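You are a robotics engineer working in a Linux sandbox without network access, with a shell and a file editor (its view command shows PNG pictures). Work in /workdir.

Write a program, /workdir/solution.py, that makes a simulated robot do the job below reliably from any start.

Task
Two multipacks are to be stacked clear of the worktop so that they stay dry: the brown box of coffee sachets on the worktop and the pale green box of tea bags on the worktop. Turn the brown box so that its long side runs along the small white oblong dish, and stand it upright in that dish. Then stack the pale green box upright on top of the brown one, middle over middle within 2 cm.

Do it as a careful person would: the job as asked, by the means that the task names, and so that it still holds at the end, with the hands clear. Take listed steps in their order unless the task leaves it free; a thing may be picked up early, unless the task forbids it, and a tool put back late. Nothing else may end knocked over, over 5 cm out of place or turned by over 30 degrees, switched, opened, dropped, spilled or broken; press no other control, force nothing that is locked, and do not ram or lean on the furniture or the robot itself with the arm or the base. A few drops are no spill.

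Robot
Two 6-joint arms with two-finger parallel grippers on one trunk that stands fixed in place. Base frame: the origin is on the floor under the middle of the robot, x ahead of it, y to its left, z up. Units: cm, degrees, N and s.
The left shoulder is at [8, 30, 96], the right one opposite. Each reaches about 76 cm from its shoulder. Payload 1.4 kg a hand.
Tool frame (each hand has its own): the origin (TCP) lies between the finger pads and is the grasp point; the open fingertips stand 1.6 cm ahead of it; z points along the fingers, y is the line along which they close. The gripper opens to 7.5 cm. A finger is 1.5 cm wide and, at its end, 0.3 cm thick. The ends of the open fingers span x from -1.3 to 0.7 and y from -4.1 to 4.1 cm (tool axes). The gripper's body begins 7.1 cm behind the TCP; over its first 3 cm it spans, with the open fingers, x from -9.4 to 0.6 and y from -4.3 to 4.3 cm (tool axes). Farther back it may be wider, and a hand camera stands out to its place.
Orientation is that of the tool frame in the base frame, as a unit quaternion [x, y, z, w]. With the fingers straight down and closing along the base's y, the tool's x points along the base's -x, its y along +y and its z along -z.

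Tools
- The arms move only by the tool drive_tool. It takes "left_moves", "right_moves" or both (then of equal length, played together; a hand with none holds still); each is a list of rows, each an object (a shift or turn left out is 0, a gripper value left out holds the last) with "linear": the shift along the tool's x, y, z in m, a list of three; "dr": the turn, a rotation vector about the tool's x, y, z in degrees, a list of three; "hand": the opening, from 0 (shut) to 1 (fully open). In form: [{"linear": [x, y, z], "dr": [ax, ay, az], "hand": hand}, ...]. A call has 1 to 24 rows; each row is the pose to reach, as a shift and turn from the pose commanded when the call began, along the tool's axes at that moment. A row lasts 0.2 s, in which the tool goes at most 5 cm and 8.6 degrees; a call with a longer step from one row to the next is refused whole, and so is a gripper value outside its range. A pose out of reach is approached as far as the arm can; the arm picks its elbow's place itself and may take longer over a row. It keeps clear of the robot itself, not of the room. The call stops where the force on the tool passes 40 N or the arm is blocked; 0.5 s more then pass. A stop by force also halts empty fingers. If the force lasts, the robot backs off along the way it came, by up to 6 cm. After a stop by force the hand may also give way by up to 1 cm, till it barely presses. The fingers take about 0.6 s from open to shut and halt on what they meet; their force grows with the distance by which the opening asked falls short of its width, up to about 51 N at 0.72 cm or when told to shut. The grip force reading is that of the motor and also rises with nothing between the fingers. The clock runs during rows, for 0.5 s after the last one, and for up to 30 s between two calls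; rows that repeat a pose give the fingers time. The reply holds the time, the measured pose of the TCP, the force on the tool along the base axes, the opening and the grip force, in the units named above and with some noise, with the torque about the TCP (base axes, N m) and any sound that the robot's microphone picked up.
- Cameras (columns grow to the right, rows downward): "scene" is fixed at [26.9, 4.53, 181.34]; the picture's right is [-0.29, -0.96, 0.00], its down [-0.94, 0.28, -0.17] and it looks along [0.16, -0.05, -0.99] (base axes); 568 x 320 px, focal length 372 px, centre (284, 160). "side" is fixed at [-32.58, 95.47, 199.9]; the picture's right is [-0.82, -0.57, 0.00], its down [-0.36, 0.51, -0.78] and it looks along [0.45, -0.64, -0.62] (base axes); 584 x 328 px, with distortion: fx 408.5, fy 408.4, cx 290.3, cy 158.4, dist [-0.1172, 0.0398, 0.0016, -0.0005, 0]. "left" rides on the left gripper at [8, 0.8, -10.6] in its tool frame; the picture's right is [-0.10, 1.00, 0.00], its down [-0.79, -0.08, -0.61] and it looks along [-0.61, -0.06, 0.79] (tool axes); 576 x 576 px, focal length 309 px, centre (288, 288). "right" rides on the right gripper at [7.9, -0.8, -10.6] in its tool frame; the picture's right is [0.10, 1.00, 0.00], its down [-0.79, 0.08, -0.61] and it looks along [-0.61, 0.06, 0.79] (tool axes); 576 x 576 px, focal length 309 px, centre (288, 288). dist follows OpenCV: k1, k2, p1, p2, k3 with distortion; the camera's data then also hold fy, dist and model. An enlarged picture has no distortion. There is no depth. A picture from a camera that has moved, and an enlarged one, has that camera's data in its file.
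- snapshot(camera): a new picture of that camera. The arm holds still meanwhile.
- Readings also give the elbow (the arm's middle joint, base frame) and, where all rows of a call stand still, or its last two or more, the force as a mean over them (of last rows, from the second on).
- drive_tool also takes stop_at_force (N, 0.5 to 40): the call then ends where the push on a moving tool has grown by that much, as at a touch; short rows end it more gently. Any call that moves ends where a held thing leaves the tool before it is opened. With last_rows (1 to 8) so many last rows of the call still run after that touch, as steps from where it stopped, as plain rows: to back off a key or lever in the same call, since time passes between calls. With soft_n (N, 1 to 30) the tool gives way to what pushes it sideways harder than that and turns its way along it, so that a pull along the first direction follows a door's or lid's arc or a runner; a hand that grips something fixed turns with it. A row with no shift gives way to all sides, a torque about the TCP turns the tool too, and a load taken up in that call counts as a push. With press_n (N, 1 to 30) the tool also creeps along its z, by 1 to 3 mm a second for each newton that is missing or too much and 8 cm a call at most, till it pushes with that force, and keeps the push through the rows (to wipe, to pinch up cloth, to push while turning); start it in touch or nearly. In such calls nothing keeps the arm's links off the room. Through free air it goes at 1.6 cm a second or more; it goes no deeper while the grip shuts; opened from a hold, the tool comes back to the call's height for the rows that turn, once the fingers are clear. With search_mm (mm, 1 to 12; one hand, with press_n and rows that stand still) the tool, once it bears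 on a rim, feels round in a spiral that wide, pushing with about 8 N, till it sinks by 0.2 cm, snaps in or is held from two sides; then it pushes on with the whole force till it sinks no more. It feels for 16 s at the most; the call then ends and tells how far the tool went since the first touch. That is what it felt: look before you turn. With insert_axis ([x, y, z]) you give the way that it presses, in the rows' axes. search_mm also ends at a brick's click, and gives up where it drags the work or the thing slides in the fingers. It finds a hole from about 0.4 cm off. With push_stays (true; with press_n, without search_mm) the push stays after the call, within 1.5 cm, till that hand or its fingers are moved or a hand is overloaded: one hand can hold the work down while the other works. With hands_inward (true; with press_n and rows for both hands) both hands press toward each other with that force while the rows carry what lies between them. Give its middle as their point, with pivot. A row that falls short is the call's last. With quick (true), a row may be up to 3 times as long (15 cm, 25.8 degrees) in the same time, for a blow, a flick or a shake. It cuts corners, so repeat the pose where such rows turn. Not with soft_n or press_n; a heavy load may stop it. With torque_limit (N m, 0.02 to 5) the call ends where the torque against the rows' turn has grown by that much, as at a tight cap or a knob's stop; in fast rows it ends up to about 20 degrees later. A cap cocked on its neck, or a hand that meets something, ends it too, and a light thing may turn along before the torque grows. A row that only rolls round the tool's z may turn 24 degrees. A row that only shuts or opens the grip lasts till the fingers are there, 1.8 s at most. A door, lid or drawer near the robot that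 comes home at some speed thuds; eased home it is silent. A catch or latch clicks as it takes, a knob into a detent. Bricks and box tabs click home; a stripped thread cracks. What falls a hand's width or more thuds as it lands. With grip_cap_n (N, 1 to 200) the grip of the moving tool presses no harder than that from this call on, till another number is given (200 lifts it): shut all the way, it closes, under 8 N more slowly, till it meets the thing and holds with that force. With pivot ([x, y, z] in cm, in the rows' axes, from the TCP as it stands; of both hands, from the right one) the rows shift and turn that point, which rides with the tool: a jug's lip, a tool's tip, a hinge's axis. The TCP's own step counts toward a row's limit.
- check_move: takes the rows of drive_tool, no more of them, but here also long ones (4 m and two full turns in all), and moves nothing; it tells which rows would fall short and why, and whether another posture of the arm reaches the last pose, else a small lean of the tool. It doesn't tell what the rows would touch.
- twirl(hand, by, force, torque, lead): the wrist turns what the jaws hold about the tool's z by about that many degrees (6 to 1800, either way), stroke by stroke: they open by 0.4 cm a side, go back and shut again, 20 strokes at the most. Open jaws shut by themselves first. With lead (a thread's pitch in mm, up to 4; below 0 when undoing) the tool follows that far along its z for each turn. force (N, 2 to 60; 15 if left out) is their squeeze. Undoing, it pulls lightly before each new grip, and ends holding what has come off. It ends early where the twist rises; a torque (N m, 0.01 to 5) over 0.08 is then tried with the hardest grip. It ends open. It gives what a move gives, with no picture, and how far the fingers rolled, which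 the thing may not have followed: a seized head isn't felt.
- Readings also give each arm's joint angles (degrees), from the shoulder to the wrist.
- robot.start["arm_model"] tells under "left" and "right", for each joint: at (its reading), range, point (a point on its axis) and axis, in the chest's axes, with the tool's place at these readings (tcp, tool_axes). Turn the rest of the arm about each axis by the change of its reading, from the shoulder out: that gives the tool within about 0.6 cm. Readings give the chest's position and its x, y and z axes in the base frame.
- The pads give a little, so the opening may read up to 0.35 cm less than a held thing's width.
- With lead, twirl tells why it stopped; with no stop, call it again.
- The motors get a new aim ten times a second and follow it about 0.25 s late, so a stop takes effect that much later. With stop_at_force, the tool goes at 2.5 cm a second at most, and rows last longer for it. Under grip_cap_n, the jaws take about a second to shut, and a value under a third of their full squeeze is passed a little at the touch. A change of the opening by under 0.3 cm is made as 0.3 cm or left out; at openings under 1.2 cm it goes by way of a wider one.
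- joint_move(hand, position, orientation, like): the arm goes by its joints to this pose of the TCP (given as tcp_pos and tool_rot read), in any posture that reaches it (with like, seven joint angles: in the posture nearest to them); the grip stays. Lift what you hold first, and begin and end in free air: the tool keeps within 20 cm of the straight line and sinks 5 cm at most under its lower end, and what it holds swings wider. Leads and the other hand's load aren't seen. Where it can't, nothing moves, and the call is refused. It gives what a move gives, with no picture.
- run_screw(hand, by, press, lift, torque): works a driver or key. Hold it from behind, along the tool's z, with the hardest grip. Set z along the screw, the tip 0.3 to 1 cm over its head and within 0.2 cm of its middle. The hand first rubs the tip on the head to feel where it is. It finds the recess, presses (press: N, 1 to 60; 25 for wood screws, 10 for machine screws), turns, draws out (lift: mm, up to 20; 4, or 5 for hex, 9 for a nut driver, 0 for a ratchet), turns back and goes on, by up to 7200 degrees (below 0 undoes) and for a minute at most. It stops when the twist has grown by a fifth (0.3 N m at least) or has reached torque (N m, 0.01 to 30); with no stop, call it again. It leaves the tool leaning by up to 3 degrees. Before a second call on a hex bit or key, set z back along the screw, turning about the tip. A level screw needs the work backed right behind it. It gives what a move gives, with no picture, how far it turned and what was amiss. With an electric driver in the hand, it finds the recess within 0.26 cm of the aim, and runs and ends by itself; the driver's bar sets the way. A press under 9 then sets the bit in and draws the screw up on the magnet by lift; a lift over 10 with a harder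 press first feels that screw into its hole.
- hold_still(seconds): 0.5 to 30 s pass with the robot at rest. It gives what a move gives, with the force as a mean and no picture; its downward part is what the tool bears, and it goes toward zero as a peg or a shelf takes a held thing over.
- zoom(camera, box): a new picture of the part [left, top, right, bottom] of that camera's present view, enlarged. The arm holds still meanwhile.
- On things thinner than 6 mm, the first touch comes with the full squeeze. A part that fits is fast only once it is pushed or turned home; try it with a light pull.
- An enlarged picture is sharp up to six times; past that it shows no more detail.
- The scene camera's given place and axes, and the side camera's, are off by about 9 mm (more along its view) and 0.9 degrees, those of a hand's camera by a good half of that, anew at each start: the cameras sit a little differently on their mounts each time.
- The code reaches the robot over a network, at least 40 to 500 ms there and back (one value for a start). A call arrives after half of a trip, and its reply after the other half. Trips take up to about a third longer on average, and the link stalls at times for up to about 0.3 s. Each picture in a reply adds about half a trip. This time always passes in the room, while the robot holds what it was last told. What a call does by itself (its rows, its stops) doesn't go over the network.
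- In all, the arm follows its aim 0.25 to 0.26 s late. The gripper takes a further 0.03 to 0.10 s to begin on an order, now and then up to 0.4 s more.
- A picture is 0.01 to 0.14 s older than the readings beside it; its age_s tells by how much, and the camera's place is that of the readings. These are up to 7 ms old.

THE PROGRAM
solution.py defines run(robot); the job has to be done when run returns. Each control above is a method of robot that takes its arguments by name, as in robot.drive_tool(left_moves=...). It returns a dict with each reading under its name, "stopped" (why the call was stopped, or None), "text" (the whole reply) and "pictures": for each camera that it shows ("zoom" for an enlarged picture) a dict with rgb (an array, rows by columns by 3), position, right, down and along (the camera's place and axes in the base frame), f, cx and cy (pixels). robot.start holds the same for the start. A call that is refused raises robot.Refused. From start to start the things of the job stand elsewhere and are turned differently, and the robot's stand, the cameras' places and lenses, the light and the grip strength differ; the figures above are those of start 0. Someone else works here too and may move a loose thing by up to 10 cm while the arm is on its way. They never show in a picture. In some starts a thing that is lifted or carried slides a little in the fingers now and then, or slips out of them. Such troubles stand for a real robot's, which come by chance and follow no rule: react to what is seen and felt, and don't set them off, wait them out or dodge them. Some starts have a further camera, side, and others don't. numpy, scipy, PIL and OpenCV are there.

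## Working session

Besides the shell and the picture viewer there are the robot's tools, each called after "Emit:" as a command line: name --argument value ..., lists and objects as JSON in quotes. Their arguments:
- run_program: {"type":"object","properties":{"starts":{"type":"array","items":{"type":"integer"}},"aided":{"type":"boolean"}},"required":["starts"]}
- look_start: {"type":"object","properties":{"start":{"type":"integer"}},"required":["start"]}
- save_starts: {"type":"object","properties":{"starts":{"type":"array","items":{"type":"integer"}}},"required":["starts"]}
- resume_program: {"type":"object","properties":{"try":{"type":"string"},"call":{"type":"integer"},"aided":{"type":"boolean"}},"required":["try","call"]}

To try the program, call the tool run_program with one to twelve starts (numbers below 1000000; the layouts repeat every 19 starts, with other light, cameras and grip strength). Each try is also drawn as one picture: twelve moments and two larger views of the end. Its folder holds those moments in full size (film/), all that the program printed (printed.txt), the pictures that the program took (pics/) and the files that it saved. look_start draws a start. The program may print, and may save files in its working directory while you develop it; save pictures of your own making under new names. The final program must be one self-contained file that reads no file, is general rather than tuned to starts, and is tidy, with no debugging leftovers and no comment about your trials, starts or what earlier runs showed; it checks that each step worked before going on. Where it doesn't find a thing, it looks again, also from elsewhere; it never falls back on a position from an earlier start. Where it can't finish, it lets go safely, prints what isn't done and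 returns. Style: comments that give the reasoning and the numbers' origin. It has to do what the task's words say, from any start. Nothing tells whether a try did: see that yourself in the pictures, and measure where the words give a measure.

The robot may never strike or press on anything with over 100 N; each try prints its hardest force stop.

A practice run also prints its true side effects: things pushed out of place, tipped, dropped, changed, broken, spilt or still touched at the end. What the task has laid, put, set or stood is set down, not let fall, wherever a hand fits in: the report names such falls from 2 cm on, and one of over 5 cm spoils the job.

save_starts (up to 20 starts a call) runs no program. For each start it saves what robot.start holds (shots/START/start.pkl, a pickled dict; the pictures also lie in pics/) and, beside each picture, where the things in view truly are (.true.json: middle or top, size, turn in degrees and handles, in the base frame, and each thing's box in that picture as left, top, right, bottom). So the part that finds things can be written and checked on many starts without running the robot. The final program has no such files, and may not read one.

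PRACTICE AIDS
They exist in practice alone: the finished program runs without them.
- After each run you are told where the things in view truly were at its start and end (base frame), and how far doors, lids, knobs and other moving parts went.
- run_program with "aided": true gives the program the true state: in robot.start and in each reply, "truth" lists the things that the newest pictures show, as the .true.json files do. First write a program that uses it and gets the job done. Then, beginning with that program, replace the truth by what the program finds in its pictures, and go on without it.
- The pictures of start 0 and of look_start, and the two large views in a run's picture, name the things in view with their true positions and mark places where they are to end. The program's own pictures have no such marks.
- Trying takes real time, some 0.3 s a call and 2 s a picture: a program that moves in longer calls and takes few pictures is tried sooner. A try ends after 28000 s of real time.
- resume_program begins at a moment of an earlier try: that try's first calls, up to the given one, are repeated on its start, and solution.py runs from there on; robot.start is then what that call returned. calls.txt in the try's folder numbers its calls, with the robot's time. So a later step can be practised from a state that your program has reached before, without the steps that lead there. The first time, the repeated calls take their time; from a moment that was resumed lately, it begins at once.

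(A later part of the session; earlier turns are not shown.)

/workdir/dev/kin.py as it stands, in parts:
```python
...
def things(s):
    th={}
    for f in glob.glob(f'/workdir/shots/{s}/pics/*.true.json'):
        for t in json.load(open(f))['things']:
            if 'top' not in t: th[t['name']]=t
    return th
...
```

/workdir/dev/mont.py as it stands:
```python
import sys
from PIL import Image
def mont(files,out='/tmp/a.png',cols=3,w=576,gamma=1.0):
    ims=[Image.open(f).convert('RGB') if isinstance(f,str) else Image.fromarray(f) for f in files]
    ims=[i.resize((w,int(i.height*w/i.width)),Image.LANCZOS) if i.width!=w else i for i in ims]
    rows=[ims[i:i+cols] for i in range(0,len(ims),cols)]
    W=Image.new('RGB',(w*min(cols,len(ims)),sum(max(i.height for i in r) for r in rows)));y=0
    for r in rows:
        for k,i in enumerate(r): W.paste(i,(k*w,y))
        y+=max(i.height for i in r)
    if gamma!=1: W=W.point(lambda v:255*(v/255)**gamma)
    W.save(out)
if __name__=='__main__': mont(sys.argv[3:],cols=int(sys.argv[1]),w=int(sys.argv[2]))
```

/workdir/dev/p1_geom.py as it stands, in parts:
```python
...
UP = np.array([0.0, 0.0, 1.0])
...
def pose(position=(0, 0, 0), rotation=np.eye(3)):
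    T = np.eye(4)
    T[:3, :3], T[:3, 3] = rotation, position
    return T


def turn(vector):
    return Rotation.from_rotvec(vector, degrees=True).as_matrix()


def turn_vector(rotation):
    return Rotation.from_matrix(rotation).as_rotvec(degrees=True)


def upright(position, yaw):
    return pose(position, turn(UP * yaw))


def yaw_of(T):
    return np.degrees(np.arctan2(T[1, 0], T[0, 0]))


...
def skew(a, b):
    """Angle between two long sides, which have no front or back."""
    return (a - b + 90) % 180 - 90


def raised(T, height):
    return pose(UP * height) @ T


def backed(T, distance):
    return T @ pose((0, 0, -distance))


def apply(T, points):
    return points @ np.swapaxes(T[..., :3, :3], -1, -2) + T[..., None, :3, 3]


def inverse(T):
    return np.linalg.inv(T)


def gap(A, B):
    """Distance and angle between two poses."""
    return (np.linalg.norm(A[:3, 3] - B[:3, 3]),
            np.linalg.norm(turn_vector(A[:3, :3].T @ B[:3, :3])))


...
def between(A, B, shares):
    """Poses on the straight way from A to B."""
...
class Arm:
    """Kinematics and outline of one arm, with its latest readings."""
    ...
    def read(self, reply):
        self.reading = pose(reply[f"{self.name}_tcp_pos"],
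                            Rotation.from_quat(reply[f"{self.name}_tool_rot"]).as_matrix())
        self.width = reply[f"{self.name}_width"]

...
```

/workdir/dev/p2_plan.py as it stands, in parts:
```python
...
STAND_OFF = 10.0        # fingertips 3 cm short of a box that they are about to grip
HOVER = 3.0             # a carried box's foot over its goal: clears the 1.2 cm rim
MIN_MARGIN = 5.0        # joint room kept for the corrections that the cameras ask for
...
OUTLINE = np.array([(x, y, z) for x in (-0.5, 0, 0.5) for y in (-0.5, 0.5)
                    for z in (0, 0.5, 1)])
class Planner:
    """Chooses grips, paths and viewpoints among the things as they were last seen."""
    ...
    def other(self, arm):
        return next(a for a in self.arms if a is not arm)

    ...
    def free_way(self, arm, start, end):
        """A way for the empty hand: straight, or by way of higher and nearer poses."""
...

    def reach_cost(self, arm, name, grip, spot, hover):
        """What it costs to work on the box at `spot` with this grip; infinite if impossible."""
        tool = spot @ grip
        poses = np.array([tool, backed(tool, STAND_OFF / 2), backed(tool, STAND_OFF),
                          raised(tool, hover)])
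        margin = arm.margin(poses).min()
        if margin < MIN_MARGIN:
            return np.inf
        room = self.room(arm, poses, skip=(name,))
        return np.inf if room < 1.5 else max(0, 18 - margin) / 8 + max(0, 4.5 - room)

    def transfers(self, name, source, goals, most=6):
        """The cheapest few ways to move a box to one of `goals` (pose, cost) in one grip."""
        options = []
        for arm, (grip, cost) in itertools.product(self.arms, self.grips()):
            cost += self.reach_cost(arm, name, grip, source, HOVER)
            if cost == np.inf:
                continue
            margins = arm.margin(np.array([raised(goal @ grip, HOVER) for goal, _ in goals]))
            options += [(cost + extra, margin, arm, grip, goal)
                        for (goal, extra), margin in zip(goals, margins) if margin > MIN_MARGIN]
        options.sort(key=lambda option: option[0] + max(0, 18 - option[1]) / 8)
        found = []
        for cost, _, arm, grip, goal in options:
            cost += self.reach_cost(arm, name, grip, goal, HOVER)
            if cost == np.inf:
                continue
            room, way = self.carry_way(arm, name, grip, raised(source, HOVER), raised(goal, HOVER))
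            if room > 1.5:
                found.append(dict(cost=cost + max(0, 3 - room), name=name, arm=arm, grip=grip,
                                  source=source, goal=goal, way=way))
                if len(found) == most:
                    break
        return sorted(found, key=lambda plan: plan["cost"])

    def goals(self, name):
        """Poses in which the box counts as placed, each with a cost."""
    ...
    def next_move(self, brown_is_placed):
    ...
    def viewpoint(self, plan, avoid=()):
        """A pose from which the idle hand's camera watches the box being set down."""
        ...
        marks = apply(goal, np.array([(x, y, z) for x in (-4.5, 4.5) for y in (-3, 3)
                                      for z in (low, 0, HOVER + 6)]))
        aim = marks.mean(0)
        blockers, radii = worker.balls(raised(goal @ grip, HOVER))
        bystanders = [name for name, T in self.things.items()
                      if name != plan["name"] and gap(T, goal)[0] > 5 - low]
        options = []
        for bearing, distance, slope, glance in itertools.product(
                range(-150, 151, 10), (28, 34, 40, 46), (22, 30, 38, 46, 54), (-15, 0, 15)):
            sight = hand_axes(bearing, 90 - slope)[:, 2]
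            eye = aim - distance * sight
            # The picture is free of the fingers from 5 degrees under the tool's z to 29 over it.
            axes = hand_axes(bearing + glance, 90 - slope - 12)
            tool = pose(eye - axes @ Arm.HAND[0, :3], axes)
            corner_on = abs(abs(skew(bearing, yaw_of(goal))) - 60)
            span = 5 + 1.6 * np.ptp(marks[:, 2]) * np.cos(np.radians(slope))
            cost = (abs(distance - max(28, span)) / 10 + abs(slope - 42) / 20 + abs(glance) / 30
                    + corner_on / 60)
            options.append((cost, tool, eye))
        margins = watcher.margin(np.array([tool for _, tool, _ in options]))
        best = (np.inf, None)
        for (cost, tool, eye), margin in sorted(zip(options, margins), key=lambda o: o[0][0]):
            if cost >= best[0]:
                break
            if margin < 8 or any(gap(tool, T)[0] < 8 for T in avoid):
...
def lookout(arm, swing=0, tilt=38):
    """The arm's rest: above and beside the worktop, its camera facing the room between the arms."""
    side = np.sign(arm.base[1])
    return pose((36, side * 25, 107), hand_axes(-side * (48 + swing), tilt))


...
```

```bash
cd /workdir/dev; python3 - <<'E'
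s=open('p2_plan.py').read()
a=s.index('    def reach_cost'); b=s.index('    def transfers')
s=s[:a]+'''    def reach_cost(self, arm, name, tool, clear):
        """What it costs to hold the box at `tool` and to be `clear` of it; infinite if impossible."""
        poses = np.array([tool, *between(tool, clear, (0.5, 1)), raised(tool, HOVER)])
        margin = arm.margin(poses).min()
        if margin < MIN_MARGIN:
            return np.inf
        room = self.room(arm, poses, skip=(name,))
        return np.inf if room < 1.5 else max(0, 18 - margin) / 8 + max(0, 4.5 - room)

    def retreat(self, arm, name, tool):
        """The best way to leave a box, back along the fingers or more steeply: (cost, pose)."""
        ends = (backed(tool, STAND_OFF), raised(backed(tool, 4), 6), raised(tool, 8))
        return min(((self.reach_cost(arm, name, tool, end) + rank / 5, end)
                    for rank, end in enumerate(ends)), key=lambda option: option[0])

'''+s[b:]
s=s.replace("            cost += self.reach_cost(arm, name, grip, source, HOVER)","            cost += self.reach_cost(arm, name, source @ grip, backed(source @ grip, STAND_OFF))")
s=s.replace("            cost += self.reach_cost(arm, name, grip, goal, HOVER)","            cost += self.retreat(arm, name, goal @ grip)[0]")
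s=s.replace("(28, 34, 40, 46)","(30, 35, 40, 46)").replace("max(28, span)","max(33, span)")
open('p2_plan.py','w').write(s)
E
python3 t_plan.py | grep -E "turn|^(4|5|14|8|18|2) " | cut -c1-90
cat > x_aided.py <<'E'

import pickle
class Job:
    def __init__(s,robot):
        s.robot=robot; s.arms=[Arm(n,robot.start) for n in('left','right')]; s.things={}; s.log=[]; s.note(robot.start)
        s.spots=[T[:2,3] for T in s.things.values()]
    def note(s,r):
        if 't' in r:
            s.last=r
            for a in s.arms: a.read(r)
        for t in r.get('truth',[]):
            k={'instant coffee box':'brown','lotus tea box':'green','soap dish':'dish'}.get(t['name'])
            if k and 'centre' in t: s.things[k]=upright(t['centre'][:2]+[t['centre'][2]-t['size'][2]/2],t['yaw']); s.__dict__.setdefault('tilt',{})[k]=t['tilt']
    def drive(s,arm,poses,origin,**kw):
        rows=[]
        for T in poses:
            d=inverse(origin)@T; rows.append(dict(linear=list(d[:3,3]/100),dr=list(turn_vector(d[:3,:3]))))
        r=s.robot.drive_tool(**{arm.name+'_moves':rows},**kw); s.note(r)
        if r['stopped']: print('STOP',r['stopped'])
    def follow(s,arm,way,speed=15):
        way=[arm.reading,*way]; poses=[]
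        for A,B in zip(way,way[1:]):
            d,a=gap(A,B); n=int(max(d/(0.2*speed),a/8)*1.57)+1
            poses+=list(between(A,B,(1-np.cos(np.pi*np.arange(1,n+1)/n))/2))
        o=arm.reading
        for i in range(0,len(poses),24): s.drive(arm,poses[i:i+24],o); o=poses[i:i+24][-1]
    def settle(s,arm,T):
        for i in range(3):
            d,a=gap(arm.reading,T)
            if d<0.25 and a<1: break
            s.follow(arm,[T])
        print('  settle',i,np.round(gap(arm.reading,T),2))
    def jaws(s,arm,v,n=3,**kw):
        r=s.robot.drive_tool(**{arm.name+'_moves':[dict(hand=v)]*n},**kw); s.note(r); print('  jaws',v,arm.width,r[arm.name+'_grasp_force'],r['stopped'])
    def shoot(s,tag,held=None,fixed=True):
        e=dict(tag=tag,held=held,pics={},read={k:v for k,v in s.last.items() if k not in('pictures','truth')})
        for c in('left','right'):
            r=s.robot.snapshot(camera=c); s.note(r); e['pics'][c]=r['pictures'][c]
        for c in('scene','side') if fixed else ():
            p=s.robot.start['pictures'].get(c)
            if p is None: continue
            pts=np.concatenate([apply(T,OUTLINE*[16,16,22]) for T in s.things.values()])-p['position']
            uv=np.stack([pts@p['right'],pts@p['down']],1)/(pts@p['along'])[:,None]*p['f']+[p['cx'],p['cy']]
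            h,w=p['rgb'].shape[:2]; b=np.clip([*uv.min(0),*uv.max(0)],0,[w,h,w,h]).astype(int)
            r=s.robot.zoom(camera=c,box=[int(x) for x in b]); s.note(r); e['pics'][c]=r['pictures']['zoom']
        e['things']=dict(s.things); e['tilt']=dict(s.tilt); s.log.append(e)
    def go(s,arm,T):
        s.follow(arm,s.P.free_way(arm,arm.reading,T)[1:])
    def run(s):
        for a in s.arms: s.follow(a,[raised(a.reading,10),lookout(a)])
        s.shoot('survey'); s.spots=[T[:2,3] for T in s.things.values()]; placed=False
        for k in range(5):
            s.P=P=Planner(s.arms,s.things,s.spots); p=P.next_move(placed); a=p['arm']; o=P.other(a); name=p['name']; G=p['grip']
            print(name,a.name,p['final'],round(p['cost'],1))
            s.go(o,P.viewpoint(p)); T=p['source']@G
            s.go(a,backed(T,STAND_OFF)); s.shoot('pre')
            if gap(s.things[name],p['source'])[0]>1:
                print('MOVED',name,s.things[name][:3,3]-p['source'][:3,3])
                for b in(a,o): s.go(b,lookout(b))
                continue
            s.settle(a,backed(T,STAND_OFF)); s.follow(a,[T],8); s.settle(a,T); s.shoot('at',fixed=False)
            s.jaws(a,0,5,grip_cap_n=30); s.shoot('grip',(a.name,name),fixed=False)
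            print('  after grip',(s.things[name][:3,3]-p['source'][:3,3]).round(2),s.tilt[name],skew(yaw_of(s.things[name]),yaw_of(p['source'])))
            s.follow(a,[raised(T,HOVER+.5)],8); s.shoot('lift',(a.name,name),fixed=False)
            print('  lifted',(s.things[name][:3,3]-p['source'][:3,3]).round(2),s.tilt[name],a.width)
            s.follow(a,p['way'][1:],10); s.settle(a,p['way'][-1]); s.shoot('hover',(a.name,name))
            goal=min((g for g,_ in P.goals(name)),key=lambda g:gap(g,p['goal'])[1]) if p['final'] else p['goal']
            err=goal[:3,3]+UP*HOVER-s.things[name][:3,3]; dy=skew(yaw_of(goal),yaw_of(s.things[name]))
            print('  hover err',err.round(2),round(dy,1),'tilt',s.tilt[name],a.width,s.last['t'])
            T=pose(a.reading[:3,3]+err-UP*2,turn(UP*dy)@a.reading[:3,:3]); s.follow(a,[T],5); s.settle(a,T); s.shoot('low',(a.name,name),fixed=False)
            print('  low',(s.things[name][:3,3]-goal[:3,3]).round(2),s.tilt[name])
            z0=a.reading[2,3]
            for i in range(7):
                s.drive(a,[raised(a.reading,-.35)],a.reading); print('    dz %.2f'%(a.reading[2,3]-z0),s.last[a.name+'_contact_force'],(s.things[name][:3,3]-goal[:3,3]).round(2),s.tilt[name])
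            s.shoot('down',(a.name,name),fixed=False)
            s.jaws(a,1,3); s.follow(a,[P.retreat(a,name,a.reading)[1]],6); s.shoot('left',fixed=True)
            print('  end',(s.things[name][:3,3]-goal[:3,3]).round(2),s.tilt[name],skew(yaw_of(goal),yaw_of(s.things[name])))
            for b in(a,o): s.go(b,lookout(b))
            if p['final']:
                if placed: break
                placed=True
        s.shoot('end')
def run(robot):
    j=Job(robot)
    try: j.run()
    finally: pickle.dump((robot.start,j.log),open('log.pkl','wb'))
E
cat p1_geom.py p2_plan.py x_aided.py > ../solution.py
```

```text
1 green right turn cost 0.7 [0.  9.5] [45. 60.] -> -15.0 skew 61 m 65 26 view [ 47.  27. 1
2 green right turn cost 0.4 [0.  9.5] [45. 50.] -> 90.0 skew -87 m 65 40 view [34. 21. 99.
2 brown right F cost 0.4 [0.  9.5] [45. 50.] -> -3.0 skew 0 m 65 48 view [ 35.  15. 105.] 
2 green left F cost 0.3 [0.  9.5] [-90.  50.] -> -3.0 skew 0 m 41 41 view [ 30. -20. 108.]
4 green right turn cost 0.9 [0.  9.5] [45. 60.] -> 15.0 skew 45 m 30 23 view [45. 25. 97.]
4 brown right F cost 4.7 [ 1.5 10. ] [45. 70.] -> -30.0 skew 0 m 53 21 view [ 52.  21. 102
4 green left F cost 4.1 [0.  9.5] [15. 45.] -> -30.0 skew 0 m 38 18 view [ 44. -16. 108.] 
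5 green left turn cost 4.4 [ 0.  10.5] [45. 75.] -> 0.0 skew 52 m 11 54 view [ 36. -25. 10
5 brown right turn cost 0.5 [0.  9.5] [45. 55.] -> -15.0 skew 37 m 34 27 view [55. 13. 99.
5 brown left F cost 1.0 [ 0.  10.5] [-15.  75.] -> -52.0 skew 0 m 23 54 view [ 47. -23. 10
5 green left F cost 0.3 [0.  9.5] [ 0. 60.] -> -52.0 skew 0 m 34 33 view [ 49. -11. 108.] 
7 green right turn cost 0.1 [0.  9.5] [45. 50.] -> 75.0 skew 23 m 39 26 view [ 39.  24. 10
8 brown right F cost 0.2 [0.  9.5] [45. 50.] -> 79.0 skew 0 m 30 45 view [ 41.   3. 102.] 
8 green right F cost 5.2 [0.  9.5] [45. 45.] -> 64.0 skew -15 m 27 27 view [ 32.   7. 108.
9 green left turn cost 1.3 [0.  9.5] [45. 55.] -> -45.0 skew 46 m 21 60 view [ 36.  -4. 10
12 green right turn cost 0.1 [0.  9.5] [45. 50.] -> 15.0 skew -51 m 45 33 view [ 38.  28. 
14 green left turn cost 1.3 [0.  9.5] [45. 55.] -> -15.0 skew 63 m 19 70 view [ 40.  -8. 1
14 brown right F cost 1.7 [ 0. 10.] [45. 70.] -> 102.0 skew 0 m 54 20 view [ 37.   8. 102.
14 green left F cost 0.2 [0.  9.5] [-15.  55.] -> -78.0 skew 0 m 70 27 view [ 36. -10. 108
16 green right turn cost 0.1 [0.  9.5] [45. 50.] -> 30.0 skew -10 m 63 62 view [43. 15. 99
18 green right turn cost 0.1 [0.  9.5] [45. 50.] -> 75.0 skew 29 m 38 24 view [ 39.  24. 1
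18 brown right F cost 0.2 [0.  9.5] [45. 50.] -> 46.0 skew 0 m 61 59 view [ 40.  15. 102.]
18 green right F cost 5.4 [0.  9.5] [75. 45.] -> 46.0 skew 0 m 15 50 view [ 32.  13. 108.]
```

Emit:
run_program --starts '[0,7]' --aided true

```text
start 0: the program ran to its end; ended at 102 s after 102 calls; force stops 0; side effects: none; picture: runs/004_start0/film.png
truly, at the start (base frame, cm): instant coffee box middle [52.6, -13.2, 87.1], turned -135.0 degrees; soap dish top [36.0, -7.8, 80.4], turned -142.0 degrees; lotus tea box middle [49.1, 12.7, 86.5], turned -135.0 degrees; hob plug middle [52.9, 44.4, 80.0], turned -45.0 degrees; kettle plug middle [52.9, 44.4, 100.0], turned -45.0 degrees; soap dish middle [36.0, -7.8, 80.8], turned -142.0 degrees; kettle cord middle [62.9, 31.4, 83.9]; first ring key middle [59.0, -18.0, 80.6], slid to -0.0 (shut 0.0, open 0.2); hob minus key middle [67.5, -26.5, 80.6], slid to -0.0 (shut 0.0, open 0.2); hob cord middle [40.0, 13.7, 50.6]; kettle switch middle [74.4, -6.9, 84.4], turned to 0.0 degrees (shut 0.0, open 14.0)
truly, at the end (base frame, cm): instant coffee box middle [37.2, -6.9, 86.9], turned -141.0 degrees; soap dish top [36.1, -7.8, 80.4], turned -142.0 degrees; lotus tea box middle [37.8, -6.8, 99.9], turned -141.0 degrees; kettle plug middle [52.9, 44.4, 100.0], turned -45.0 degrees; soap dish middle [36.1, -7.8, 80.8], turned -142.0 degrees; first ring key middle [59.0, -18.0, 80.6], slid to -0.0 (shut 0.0, open 0.2); kettle cord middle [62.9, 31.4, 83.9]; hob plug middle [52.9, 44.4, 80.0], turned -45.0 degrees; hob minus key middle [67.5, -26.5, 80.6], slid to -0.0 (shut 0.0, open 0.2)
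truly, parts that move: first ring key slides from 0 (shut) to 2 (open) mm: -0 at the start, -0 to -0 on the way, -0 at the end; hob minus key slides from 0 (shut) to 2 (open) mm: -0 at the start, -0 to -0 on the way, -0 at the end; kettle switch turns from 0 (shut) to 14 (open) degrees: 0 at the start, 0 to 0 on the way, 0 at the end; hob power key slides from 0 (shut) to 2 (open) mm: -0 at the start, -0 to -0 on the way, -0 at the end; kettle lid turns from 0 (shut) to 82 (open) degrees: -0 at the start, -0 to -0 on the way, -0 at the end; hob plus key slides from 0 (shut) to 2 (open) mm: -0 at the start, -0 to -0 on the way, -0 at the end; second ring key slides from 0 (shut) to 2 (open) mm: -0 at the start, -0 to -0 on the way, -0 at the end
brown right True 0.2
  settle 1 [0.14 0.27]
  settle 2 [0.17 0.08]
  jaws 0 4.42 29.6 None
  after grip [ 0.1 -0.1  0. ] 0 -1.0
  lifted [-1.1 -0.5  0.9] 4 4.42
  settle 1 [0.06 0.5 ]
  hover err [-0.3  0.6  0.5] 1.0 tilt 2 4.42 31.3
  settle 1 [0.16 0.1 ]
  low [0.  0.1 1. ] 2
    dz -0.34 [0.6, -1.0, 0.0] [0.  0.1 0.7] 2
    dz -0.69 [0.3, -1.3, 1.0] [0.1 0.2 0.3] 2
    dz -0.89 [-0.2, -1.3, 3.0] [0.1 0.2 0.2] 2
    dz -0.84 [-0.4, -0.8, 2.8] [0.4 0.5 0.2] 3
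    dz -0.83 [0.1, -2.2, 6.4] [0.6 0.6 0.2] 4
    dz -0.83 [0.0, -1.3, 4.6] [0.7 0.7 0.2] 4
    dz -0.93 [-2.5, -2.7, 5.0] [0.9 0.8 0.2] 3
  jaws 1 7.5 0.0 None
  end [1.2 0.9 0. ] 0 -1.0
green right True 2.7
  settle 1 [0.13 0.44]
  settle 2 [0.16 0.3 ]
  jaws 0 4.42 29.1 None
  after grip [ 0.3 -0.3  0. ] 0 -1.0
  lifted [-0.5 -1.1  1.6] 3 4.42
  settle 2 [0.15 0.34]
  hover err [-0.3  0.3 -0.1] 0.0 tilt 2 4.42 80.5
  settle 1 [0.2  0.28]
  low [ 0.2 -0.1  1.2] 2
    dz -0.45 [3.5, 1.3, -0.4] [ 0.1 -0.2  0.8] 1
    dz -0.75 [2.5, 1.4, -0.3] [ 0.2 -0.1  0.5] 2
    dz -1.01 [2.2, 1.2, 1.7] [ 0.3 -0.1  0.2] 2
    dz -1.11 [2.9, 1.9, 2.3] [0.3 0.  0.1] 2
    dz -1.16 [2.9, 0.9, 4.7] [0.3 0.  0.1] 2
    dz -1.16 [0.0, -1.2, 2.9] [0.3 0.  0.1] 2
    dz -1.25 [1.2, 0.7, 5.4] [0.4 0.1 0. ] 1
  jaws 1 7.5 0.0 None
  end [0.6 0.1 0. ] 0 0.0

start 7: the program ran to its end; ended at 162 s after 146 calls; force stops 0; side effects: none; picture: runs/004_start7/film.png
truly, at the start (base frame, cm): instant coffee box middle [56.1, -16.7, 87.1], turned -135.0 degrees; soap dish top [40.0, -1.6, 80.4], turned 52.0 degrees; lotus tea box middle [50.8, 9.3, 86.5], turned -135.0 degrees; kettle plug middle [56.4, 40.9, 100.0], turned -45.0 degrees; first ring key middle [62.6, -21.6, 80.6], slid to -0.0 (shut 0.0, open 0.2); kettle cord middle [66.5, 27.9, 83.9]; soap dish middle [40.0, -1.6, 80.8], turned 52.0 degrees; kettle switch middle [78.0, -10.5, 84.4], turned to 0.0 degrees (shut 0.0, open 14.0); hob cord middle [43.6, 10.2, 50.6]
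truly, at the end (base frame, cm): instant coffee box middle [40.5, -1.0, 86.9], turned -128.0 degrees; soap dish top [40.0, -1.6, 80.4], turned 52.0 degrees; lotus tea box middle [40.5, -0.6, 99.9], turned -128.0 degrees; kettle plug middle [56.4, 40.9, 100.0], turned -45.0 degrees; soap dish middle [40.0, -1.6, 80.8], turned 52.0 degrees; hob plug middle [56.4, 40.9, 80.0], turned -45.0 degrees; first ring key middle [62.6, -21.6, 80.6], slid to -0.0 (shut 0.0, open 0.2); kettle cord middle [66.5, 27.9, 83.9]; hob minus key middle [71.1, -30.1, 80.6], slid to -0.0 (shut 0.0, open 0.2)
truly, parts that move: first ring key slides from 0 (shut) to 2 (open) mm: -0 at the start, -0 to -0 on the way, -0 at the end; kettle switch turns from 0 (shut) to 14 (open) degrees: 0 at the start, 0 to 0 on the way, 0 at the end; hob minus key slides from 0 (shut) to 2 (open) mm: -0 at the start, -0 to -0 on the way, -0 at the end; kettle lid turns from 0 (shut) to 82 (open) degrees: -0 at the start, -0 to -0 on the way, -0 at the end
green right False 0.1
  settle 1 [0.18 0.06]
  settle 1 [0.24 0.38]
  jaws 0 4.43 27.2 None
  after grip [ 0.3 -0.4  0.1] 3 -2.0
  lifted [-0.6 -1.2  0.4] 5 4.43
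  settle 1 [0.16 0.06]
  hover err [ 0.1  0.6 -0.2] 2.0 tilt 5 4.43 33.5
  settle 0 [0.18 0.26]
  low [ 0.1 -0.2  1.1] 5
    dz -0.21 [-1.1, 0.4, -0.4] [ 0.2 -0.1  0.9] 5
    dz -0.45 [0.3, 0.3, 0.1] [ 0.2 -0.1  0.6] 5
    dz -0.76 [-0.9, -0.5, 0.1] [0.3 0.  0.3] 5
    dz -0.97 [-1.9, -0.3, 1.3] [0.3 0.  0.2] 5
    dz -0.95 [6.7, 3.5, 3.8] [0.4 0.1 0.2] 4
    dz -0.99 [-4.4, -2.9, 1.2] [0.4 0.2 0.1] 4
    dz -1.00 [0.8, 0.7, 3.2] [0.5 0.2 0.1] 4
  jaws 1 7.51 0.1 None
  end [0.  0.3 0. ] 0 0.0
brown right True 0.2
  settle 2 [0.17 0.19]
  settle 1 [0.05 0.27]
  jaws 0 4.46 27.3 None
  after grip [ 0.3 -0.2  0.1] 2 -1.0
  lifted [-1.  -0.4  0.5] 5 4.43
  settle 1 [0.15 0.72]
  hover err [-0.4  0.8  0.3] 2.0 tilt 1 4.43 82.0
  settle 1 [0.07 0.44]
  low [ 0.  -0.1  1. ] 1
    dz -0.30 [-3.5, -3.1, -0.4] [0.  0.  0.7] 1
    dz -0.57 [0.0, 0.1, -0.5] [0.  0.  0.4] 1
    dz -0.92 [1.2, 0.8, 1.9] [0.  0.  0.1] 1
    dz -0.93 [0.6, -0.2, 2.0] [0.2 0.2 0.1] 1
    dz -0.95 [-0.4, -0.3, 3.0] [0.3 0.2 0.1] 1
    dz -1.00 [-0.3, -0.5, 4.4] [0.4 0.4 0. ] 1
    dz -0.99 [-0.3, -1.1, 3.9] [0.6 0.5 0. ] 1
  jaws 1 7.51 0.1 None
  end [0.5 0.6 0. ] 0 -2.842170943040401e-14
green right True 3.0
  settle 1 [0.13 0.25]
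  settle 2 [0.41 0.41]
  jaws 0 4.46 27.1 None
  after grip [0.2 0.  0.1] 3 -0.9999999999999858
  lifted [-0.1 -0.5  2.7] 5 4.43
  settle 2 [0.45 0.66]
  hover err [-0.8 -0.1 -1.1] 2.0 tilt 2 4.43 136.0
  settle 1 [0.1  0.24]
  low [-0.1  0.   1. ] 2
    dz -0.29 [3.4, 2.4, 0.0] [-0.1  0.   0.8] 2
    dz -0.71 [6.2, 4.7, 0.9] [-0.1  0.   0.3] 2
    dz -0.93 [3.6, 2.2, 0.3] [-0.1  0.   0.1] 2
    dz -0.98 [3.8, 2.4, 2.5] [0.  0.1 0.1] 2
    dz -1.01 [4.8, 2.2, 3.4] [0.2 0.2 0.1] 2
    dz -1.01 [2.5, 2.1, 2.3] [0.2 0.2 0.1] 2
    dz -1.06 [0.7, 0.4, 2.3] [0.2 0.3 0. ] 2
  jaws 1 7.51 0.1 None
  end [0.  0.4 0. ] 0 0.0
```

```bash
cd /workdir/dev; cat > t_log.py <<'E'
import pickle,sys
for f in('p1_geom','p2_plan'): exec(open(f'/workdir/dev/{f}.py').read())
for d in sys.argv[1:]:
    st,log=pickle.load(open(f'/workdir/runs/{d}/log.pkl','rb'))
    arms={n:Arm(n,st) for n in('left','right')}
    for i,e in enumerate(log):
        if e['held'] is None: continue
        n,k=e['held']; a=arms[n]; a.read(e['read']); T=a.reading; B=e['things'][k].copy(); c=B[:3,3]+UP*6.5
        print(i,e['tag'],T[:3,3].round(2),'tilt %.1f roll %.1f head %.1f'%(np.degrees(np.arccos(-T[2,2])),np.degrees(np.arcsin(T[2,1])),np.degrees(np.arctan2(T[1,2],T[0,2]))),'| centre in tool',((c-T[:3,3])@T[:3,:3]).round(2),'box tilt',e['tilt'][k],'yaw',round(yaw_of(B)%180))
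E
python3 t_log.py 004_start0 004_start7
```

```text
3 grip [ 52.66 -13.1   89.99] tilt 50.1 roll 0.1 head 45.1 | centre in tool [ 2.29 -0.18  1.77] box tilt 0 yaw 44
4 lift [ 51.62 -13.51  90.98] tilt 46.3 roll 2.1 head 46.7 | centre in tool [ 2.3  -0.16  1.9 ] box tilt 4 yaw 44
5 hover [36.   -7.86 92.92] tilt 50.4 roll -0.2 head 37.5 | centre in tool [ 2.77 -0.6   2.18] box tilt 2 yaw 37
6 low [35.68 -7.1  91.44] tilt 50.4 roll -0.2 head 38.6 | centre in tool [ 2.81 -0.66  2.16] box tilt 2 yaw 38
7 down [36.44 -6.49 90.51] tilt 53.4 roll -0.2 head 38.7 | centre in tool [ 2.72 -0.67  2.07] box tilt 3 yaw 38
11 grip [48.99 12.83 89.25] tilt 44.7 roll 0.0 head 45.1 | centre in tool [ 1.94 -0.6   1.94] box tilt 0 yaw 44
12 lift [48.39 12.08 90.84] tilt 41.7 roll 0.1 head 45.2 | centre in tool [ 1.96 -0.49  1.92] box tilt 3 yaw 44
13 hover [ 37.22  -7.02 105.99] tilt 45.3 roll -0.1 head 39.0 | centre in tool [ 2.05 -0.31  2.18] box tilt 2 yaw 39
14 low [ 37.    -6.71 104.07] tilt 45.5 roll 0.1 head 39.2 | centre in tool [ 2.03 -0.48  2.17] box tilt 2 yaw 39
15 down [ 37.23  -6.51 102.82] tilt 47.2 roll 0.0 head 39.1 | centre in tool [ 2.07 -0.46  2.06] box tilt 1 yaw 39
3 grip [50.81  9.62 89.69] tilt 50.3 roll 0.2 head 45.1 | centre in tool [ 2.57 -0.73  1.74] box tilt 3 yaw 43
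4 lift [50.15  8.83 90.05] tilt 46.4 roll 0.3 head 45.2 | centre in tool [ 2.61 -0.57  1.82] box tilt 5 yaw 43
5 hover [50.77  9.28 92.66] tilt 50.0 roll -0.0 head 75.0 | centre in tool [ 2.64 -0.08  1.46] box tilt 5 yaw 73
6 low [50.94  9.75 90.57] tilt 49.9 roll 0.1 head 76.9 | centre in tool [ 2.69 -0.12  1.42] box tilt 5 yaw 75
7 down [51.26 10.17 89.57] tilt 51.2 roll -0.6 head 76.7 | centre in tool [ 2.72 -0.16  1.36] box tilt 4 yaw 75
11 grip [ 56.37 -16.61  90.22] tilt 50.4 roll -0.4 head 44.7 | centre in tool [ 2.44 -0.2   1.79] box tilt 2 yaw 44
12 lift [ 55.3  -16.86  90.78] tilt 46.8 roll 2.0 head 46.7 | centre in tool [ 2.53 -0.14  1.95] box tilt 5 yaw 43
13 hover [40.11 -1.7  92.9 ] tilt 50.1 roll -0.6 head 51.1 | centre in tool [ 2.77 -0.63  1.84] box tilt 1 yaw 50
14 low [39.75 -0.92 91.15] tilt 50.2 roll -0.9 head 52.9 | centre in tool [ 2.81 -0.61  1.72] box tilt 1 yaw 52
15 down [40.27 -0.36 90.16] tilt 52.3 roll -1.5 head 52.7 | centre in tool [ 2.84 -0.62  1.69] box tilt 1 yaw 52
19 grip [50.59  9.54 88.89] tilt 49.5 roll 0.4 head 75.5 | centre in tool [ 1.63 -0.4   1.61] box tilt 3 yaw 74
20 lift [50.4   9.09 91.63] tilt 47.5 roll 1.4 head 75.9 | centre in tool [ 1.73 -0.34  1.7 ] box tilt 5 yaw 73
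21 hover [ 40.46  -0.98 106.35] tilt 50.6 roll -0.3 head 51.7 | centre in tool [ 1.45 -0.6   1.94] box tilt 2 yaw 50
22 low [ 39.61  -1.03 103.32] tilt 50.6 roll -0.1 head 53.8 | centre in tool [ 1.56 -0.62  1.92] box tilt 2 yaw 52
23 down [ 39.9   -0.8  102.26] tilt 53.0 roll -1.0 head 53.3 | centre in tool [ 1.56 -0.55  1.87] box tilt 2 yaw 52
```

View /workdir/runs/004_start7/film.png

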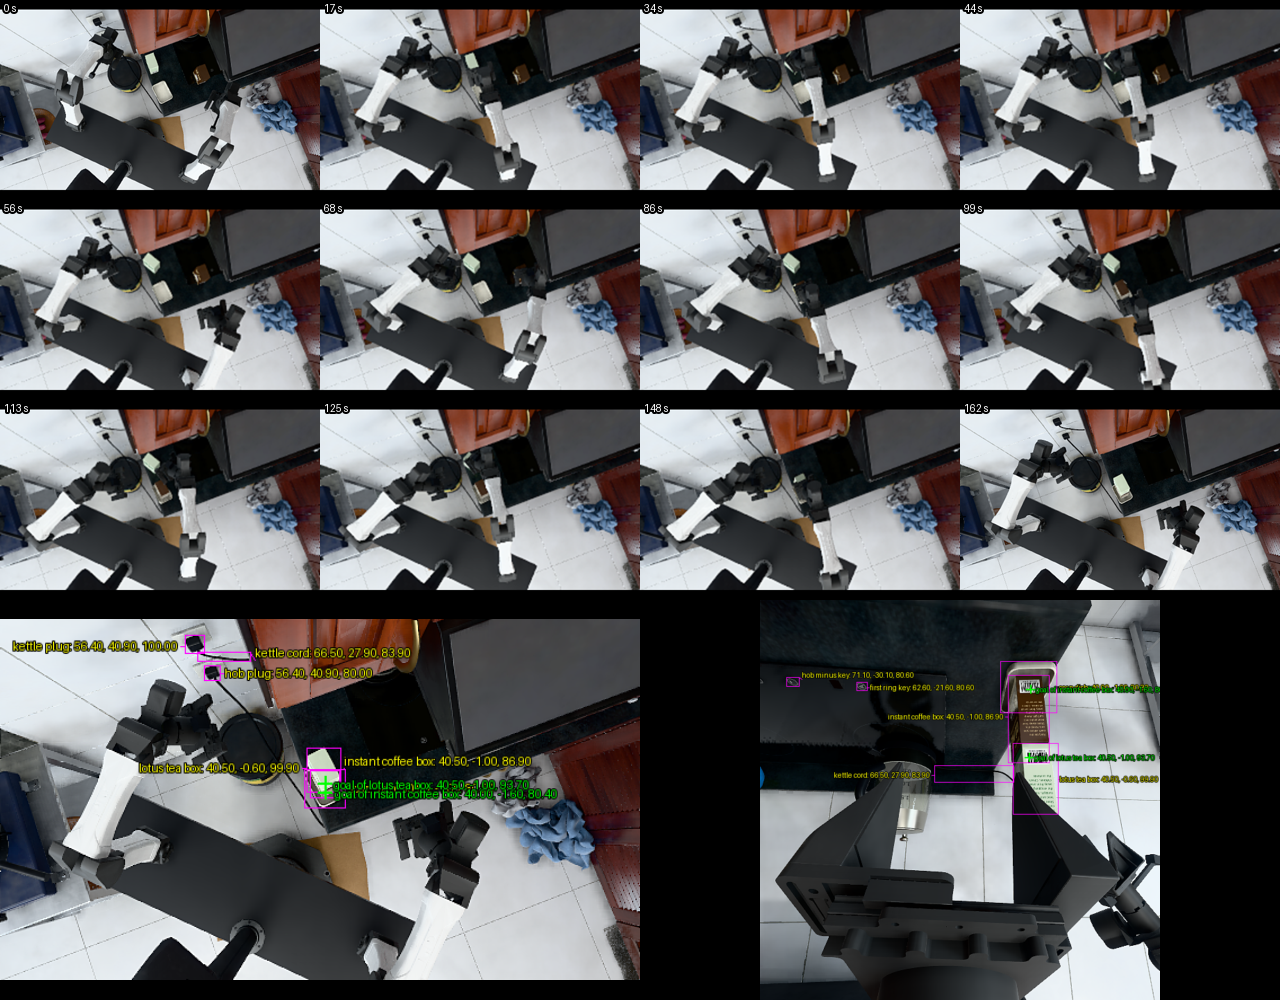

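```bash
cd /workdir/dev; python3 - <<'E'
import pickle
from mont import mont
st,log=pickle.load(open('/workdir/runs/004_start7/log.pkl','rb'))
ims=[]
for i,c in[(0,'left'),(0,'right'),(9,'right'),(10,'right'),(13,'left'),(13,'right'),(17,'right'),(21,'left'),(21,'right'),(24,'left'),(25,'left'),(25,'right')]: ims.append(log[i]['pics'][c]['rgb'])
mont(ims,cols=4,w=420)
E
```

```text
(no output)
```

View /tmp/a.png

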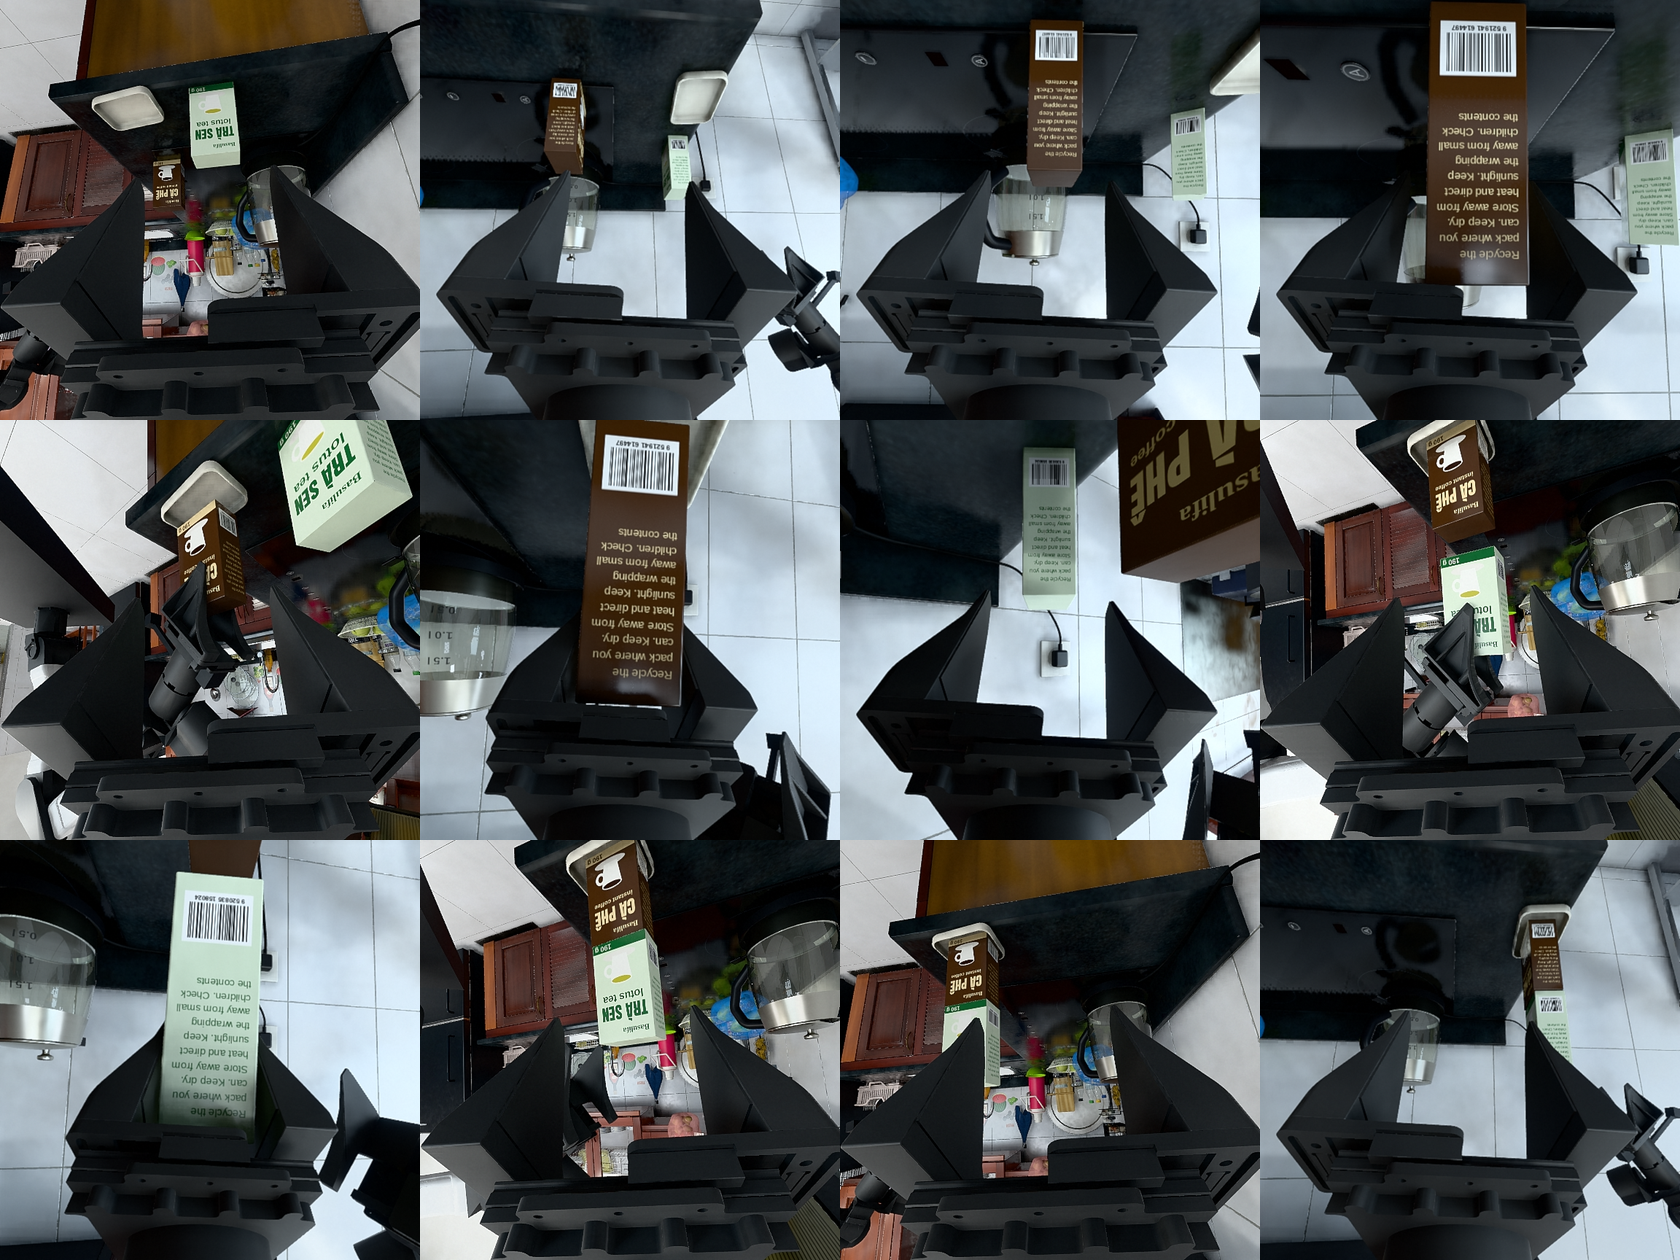

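```bash
cd /workdir/dev; df -h /workdir | tail -1; du -sh ../runs; python3 - <<'E'
s=open('x_aided.py').read()
s=s.replace("s.follow(a,[raised(T,HOVER+.5)],8); s.shoot('lift',(a.name,name),fixed=False)","""
            T=a.reading
            for h in(1.2,1.5,HOVER,HOVER):
                s.follow(a,[raised(T,h)],6); print('    lift',h,(a.reading[:3,3]-T[:3,3]).round(2),round(gap(a.reading,T)[1],1),s.last[a.name+'_contact_force'])
            s.shoot('lift',(a.name,name),fixed=False)""")
s=s.replace("            \n            T=a.reading","            T=a.reading")
s=s.replace("s.drive(a,[raised(a.reading,-.35)],a.reading); print(","s.drive(a,[raised(T,max(a.reading[2,3]-.4,z0-1.6)-T[2,3])],a.reading); print(")
s=s.replace("s.shoot('low',(a.name,name),fixed=False)","pass").replace("s.shoot('grip',(a.name,name),fixed=False)","pass")
open('x_aided.py','w').write(s)
E
cat p1_geom.py p2_plan.py x_aided.py > ../solution.py; python3 -c "import ast;ast.parse(open('../solution.py').read())"
```

```text
/dev/vda        252G  1.8G   80G   3% /
186M	../runs
```

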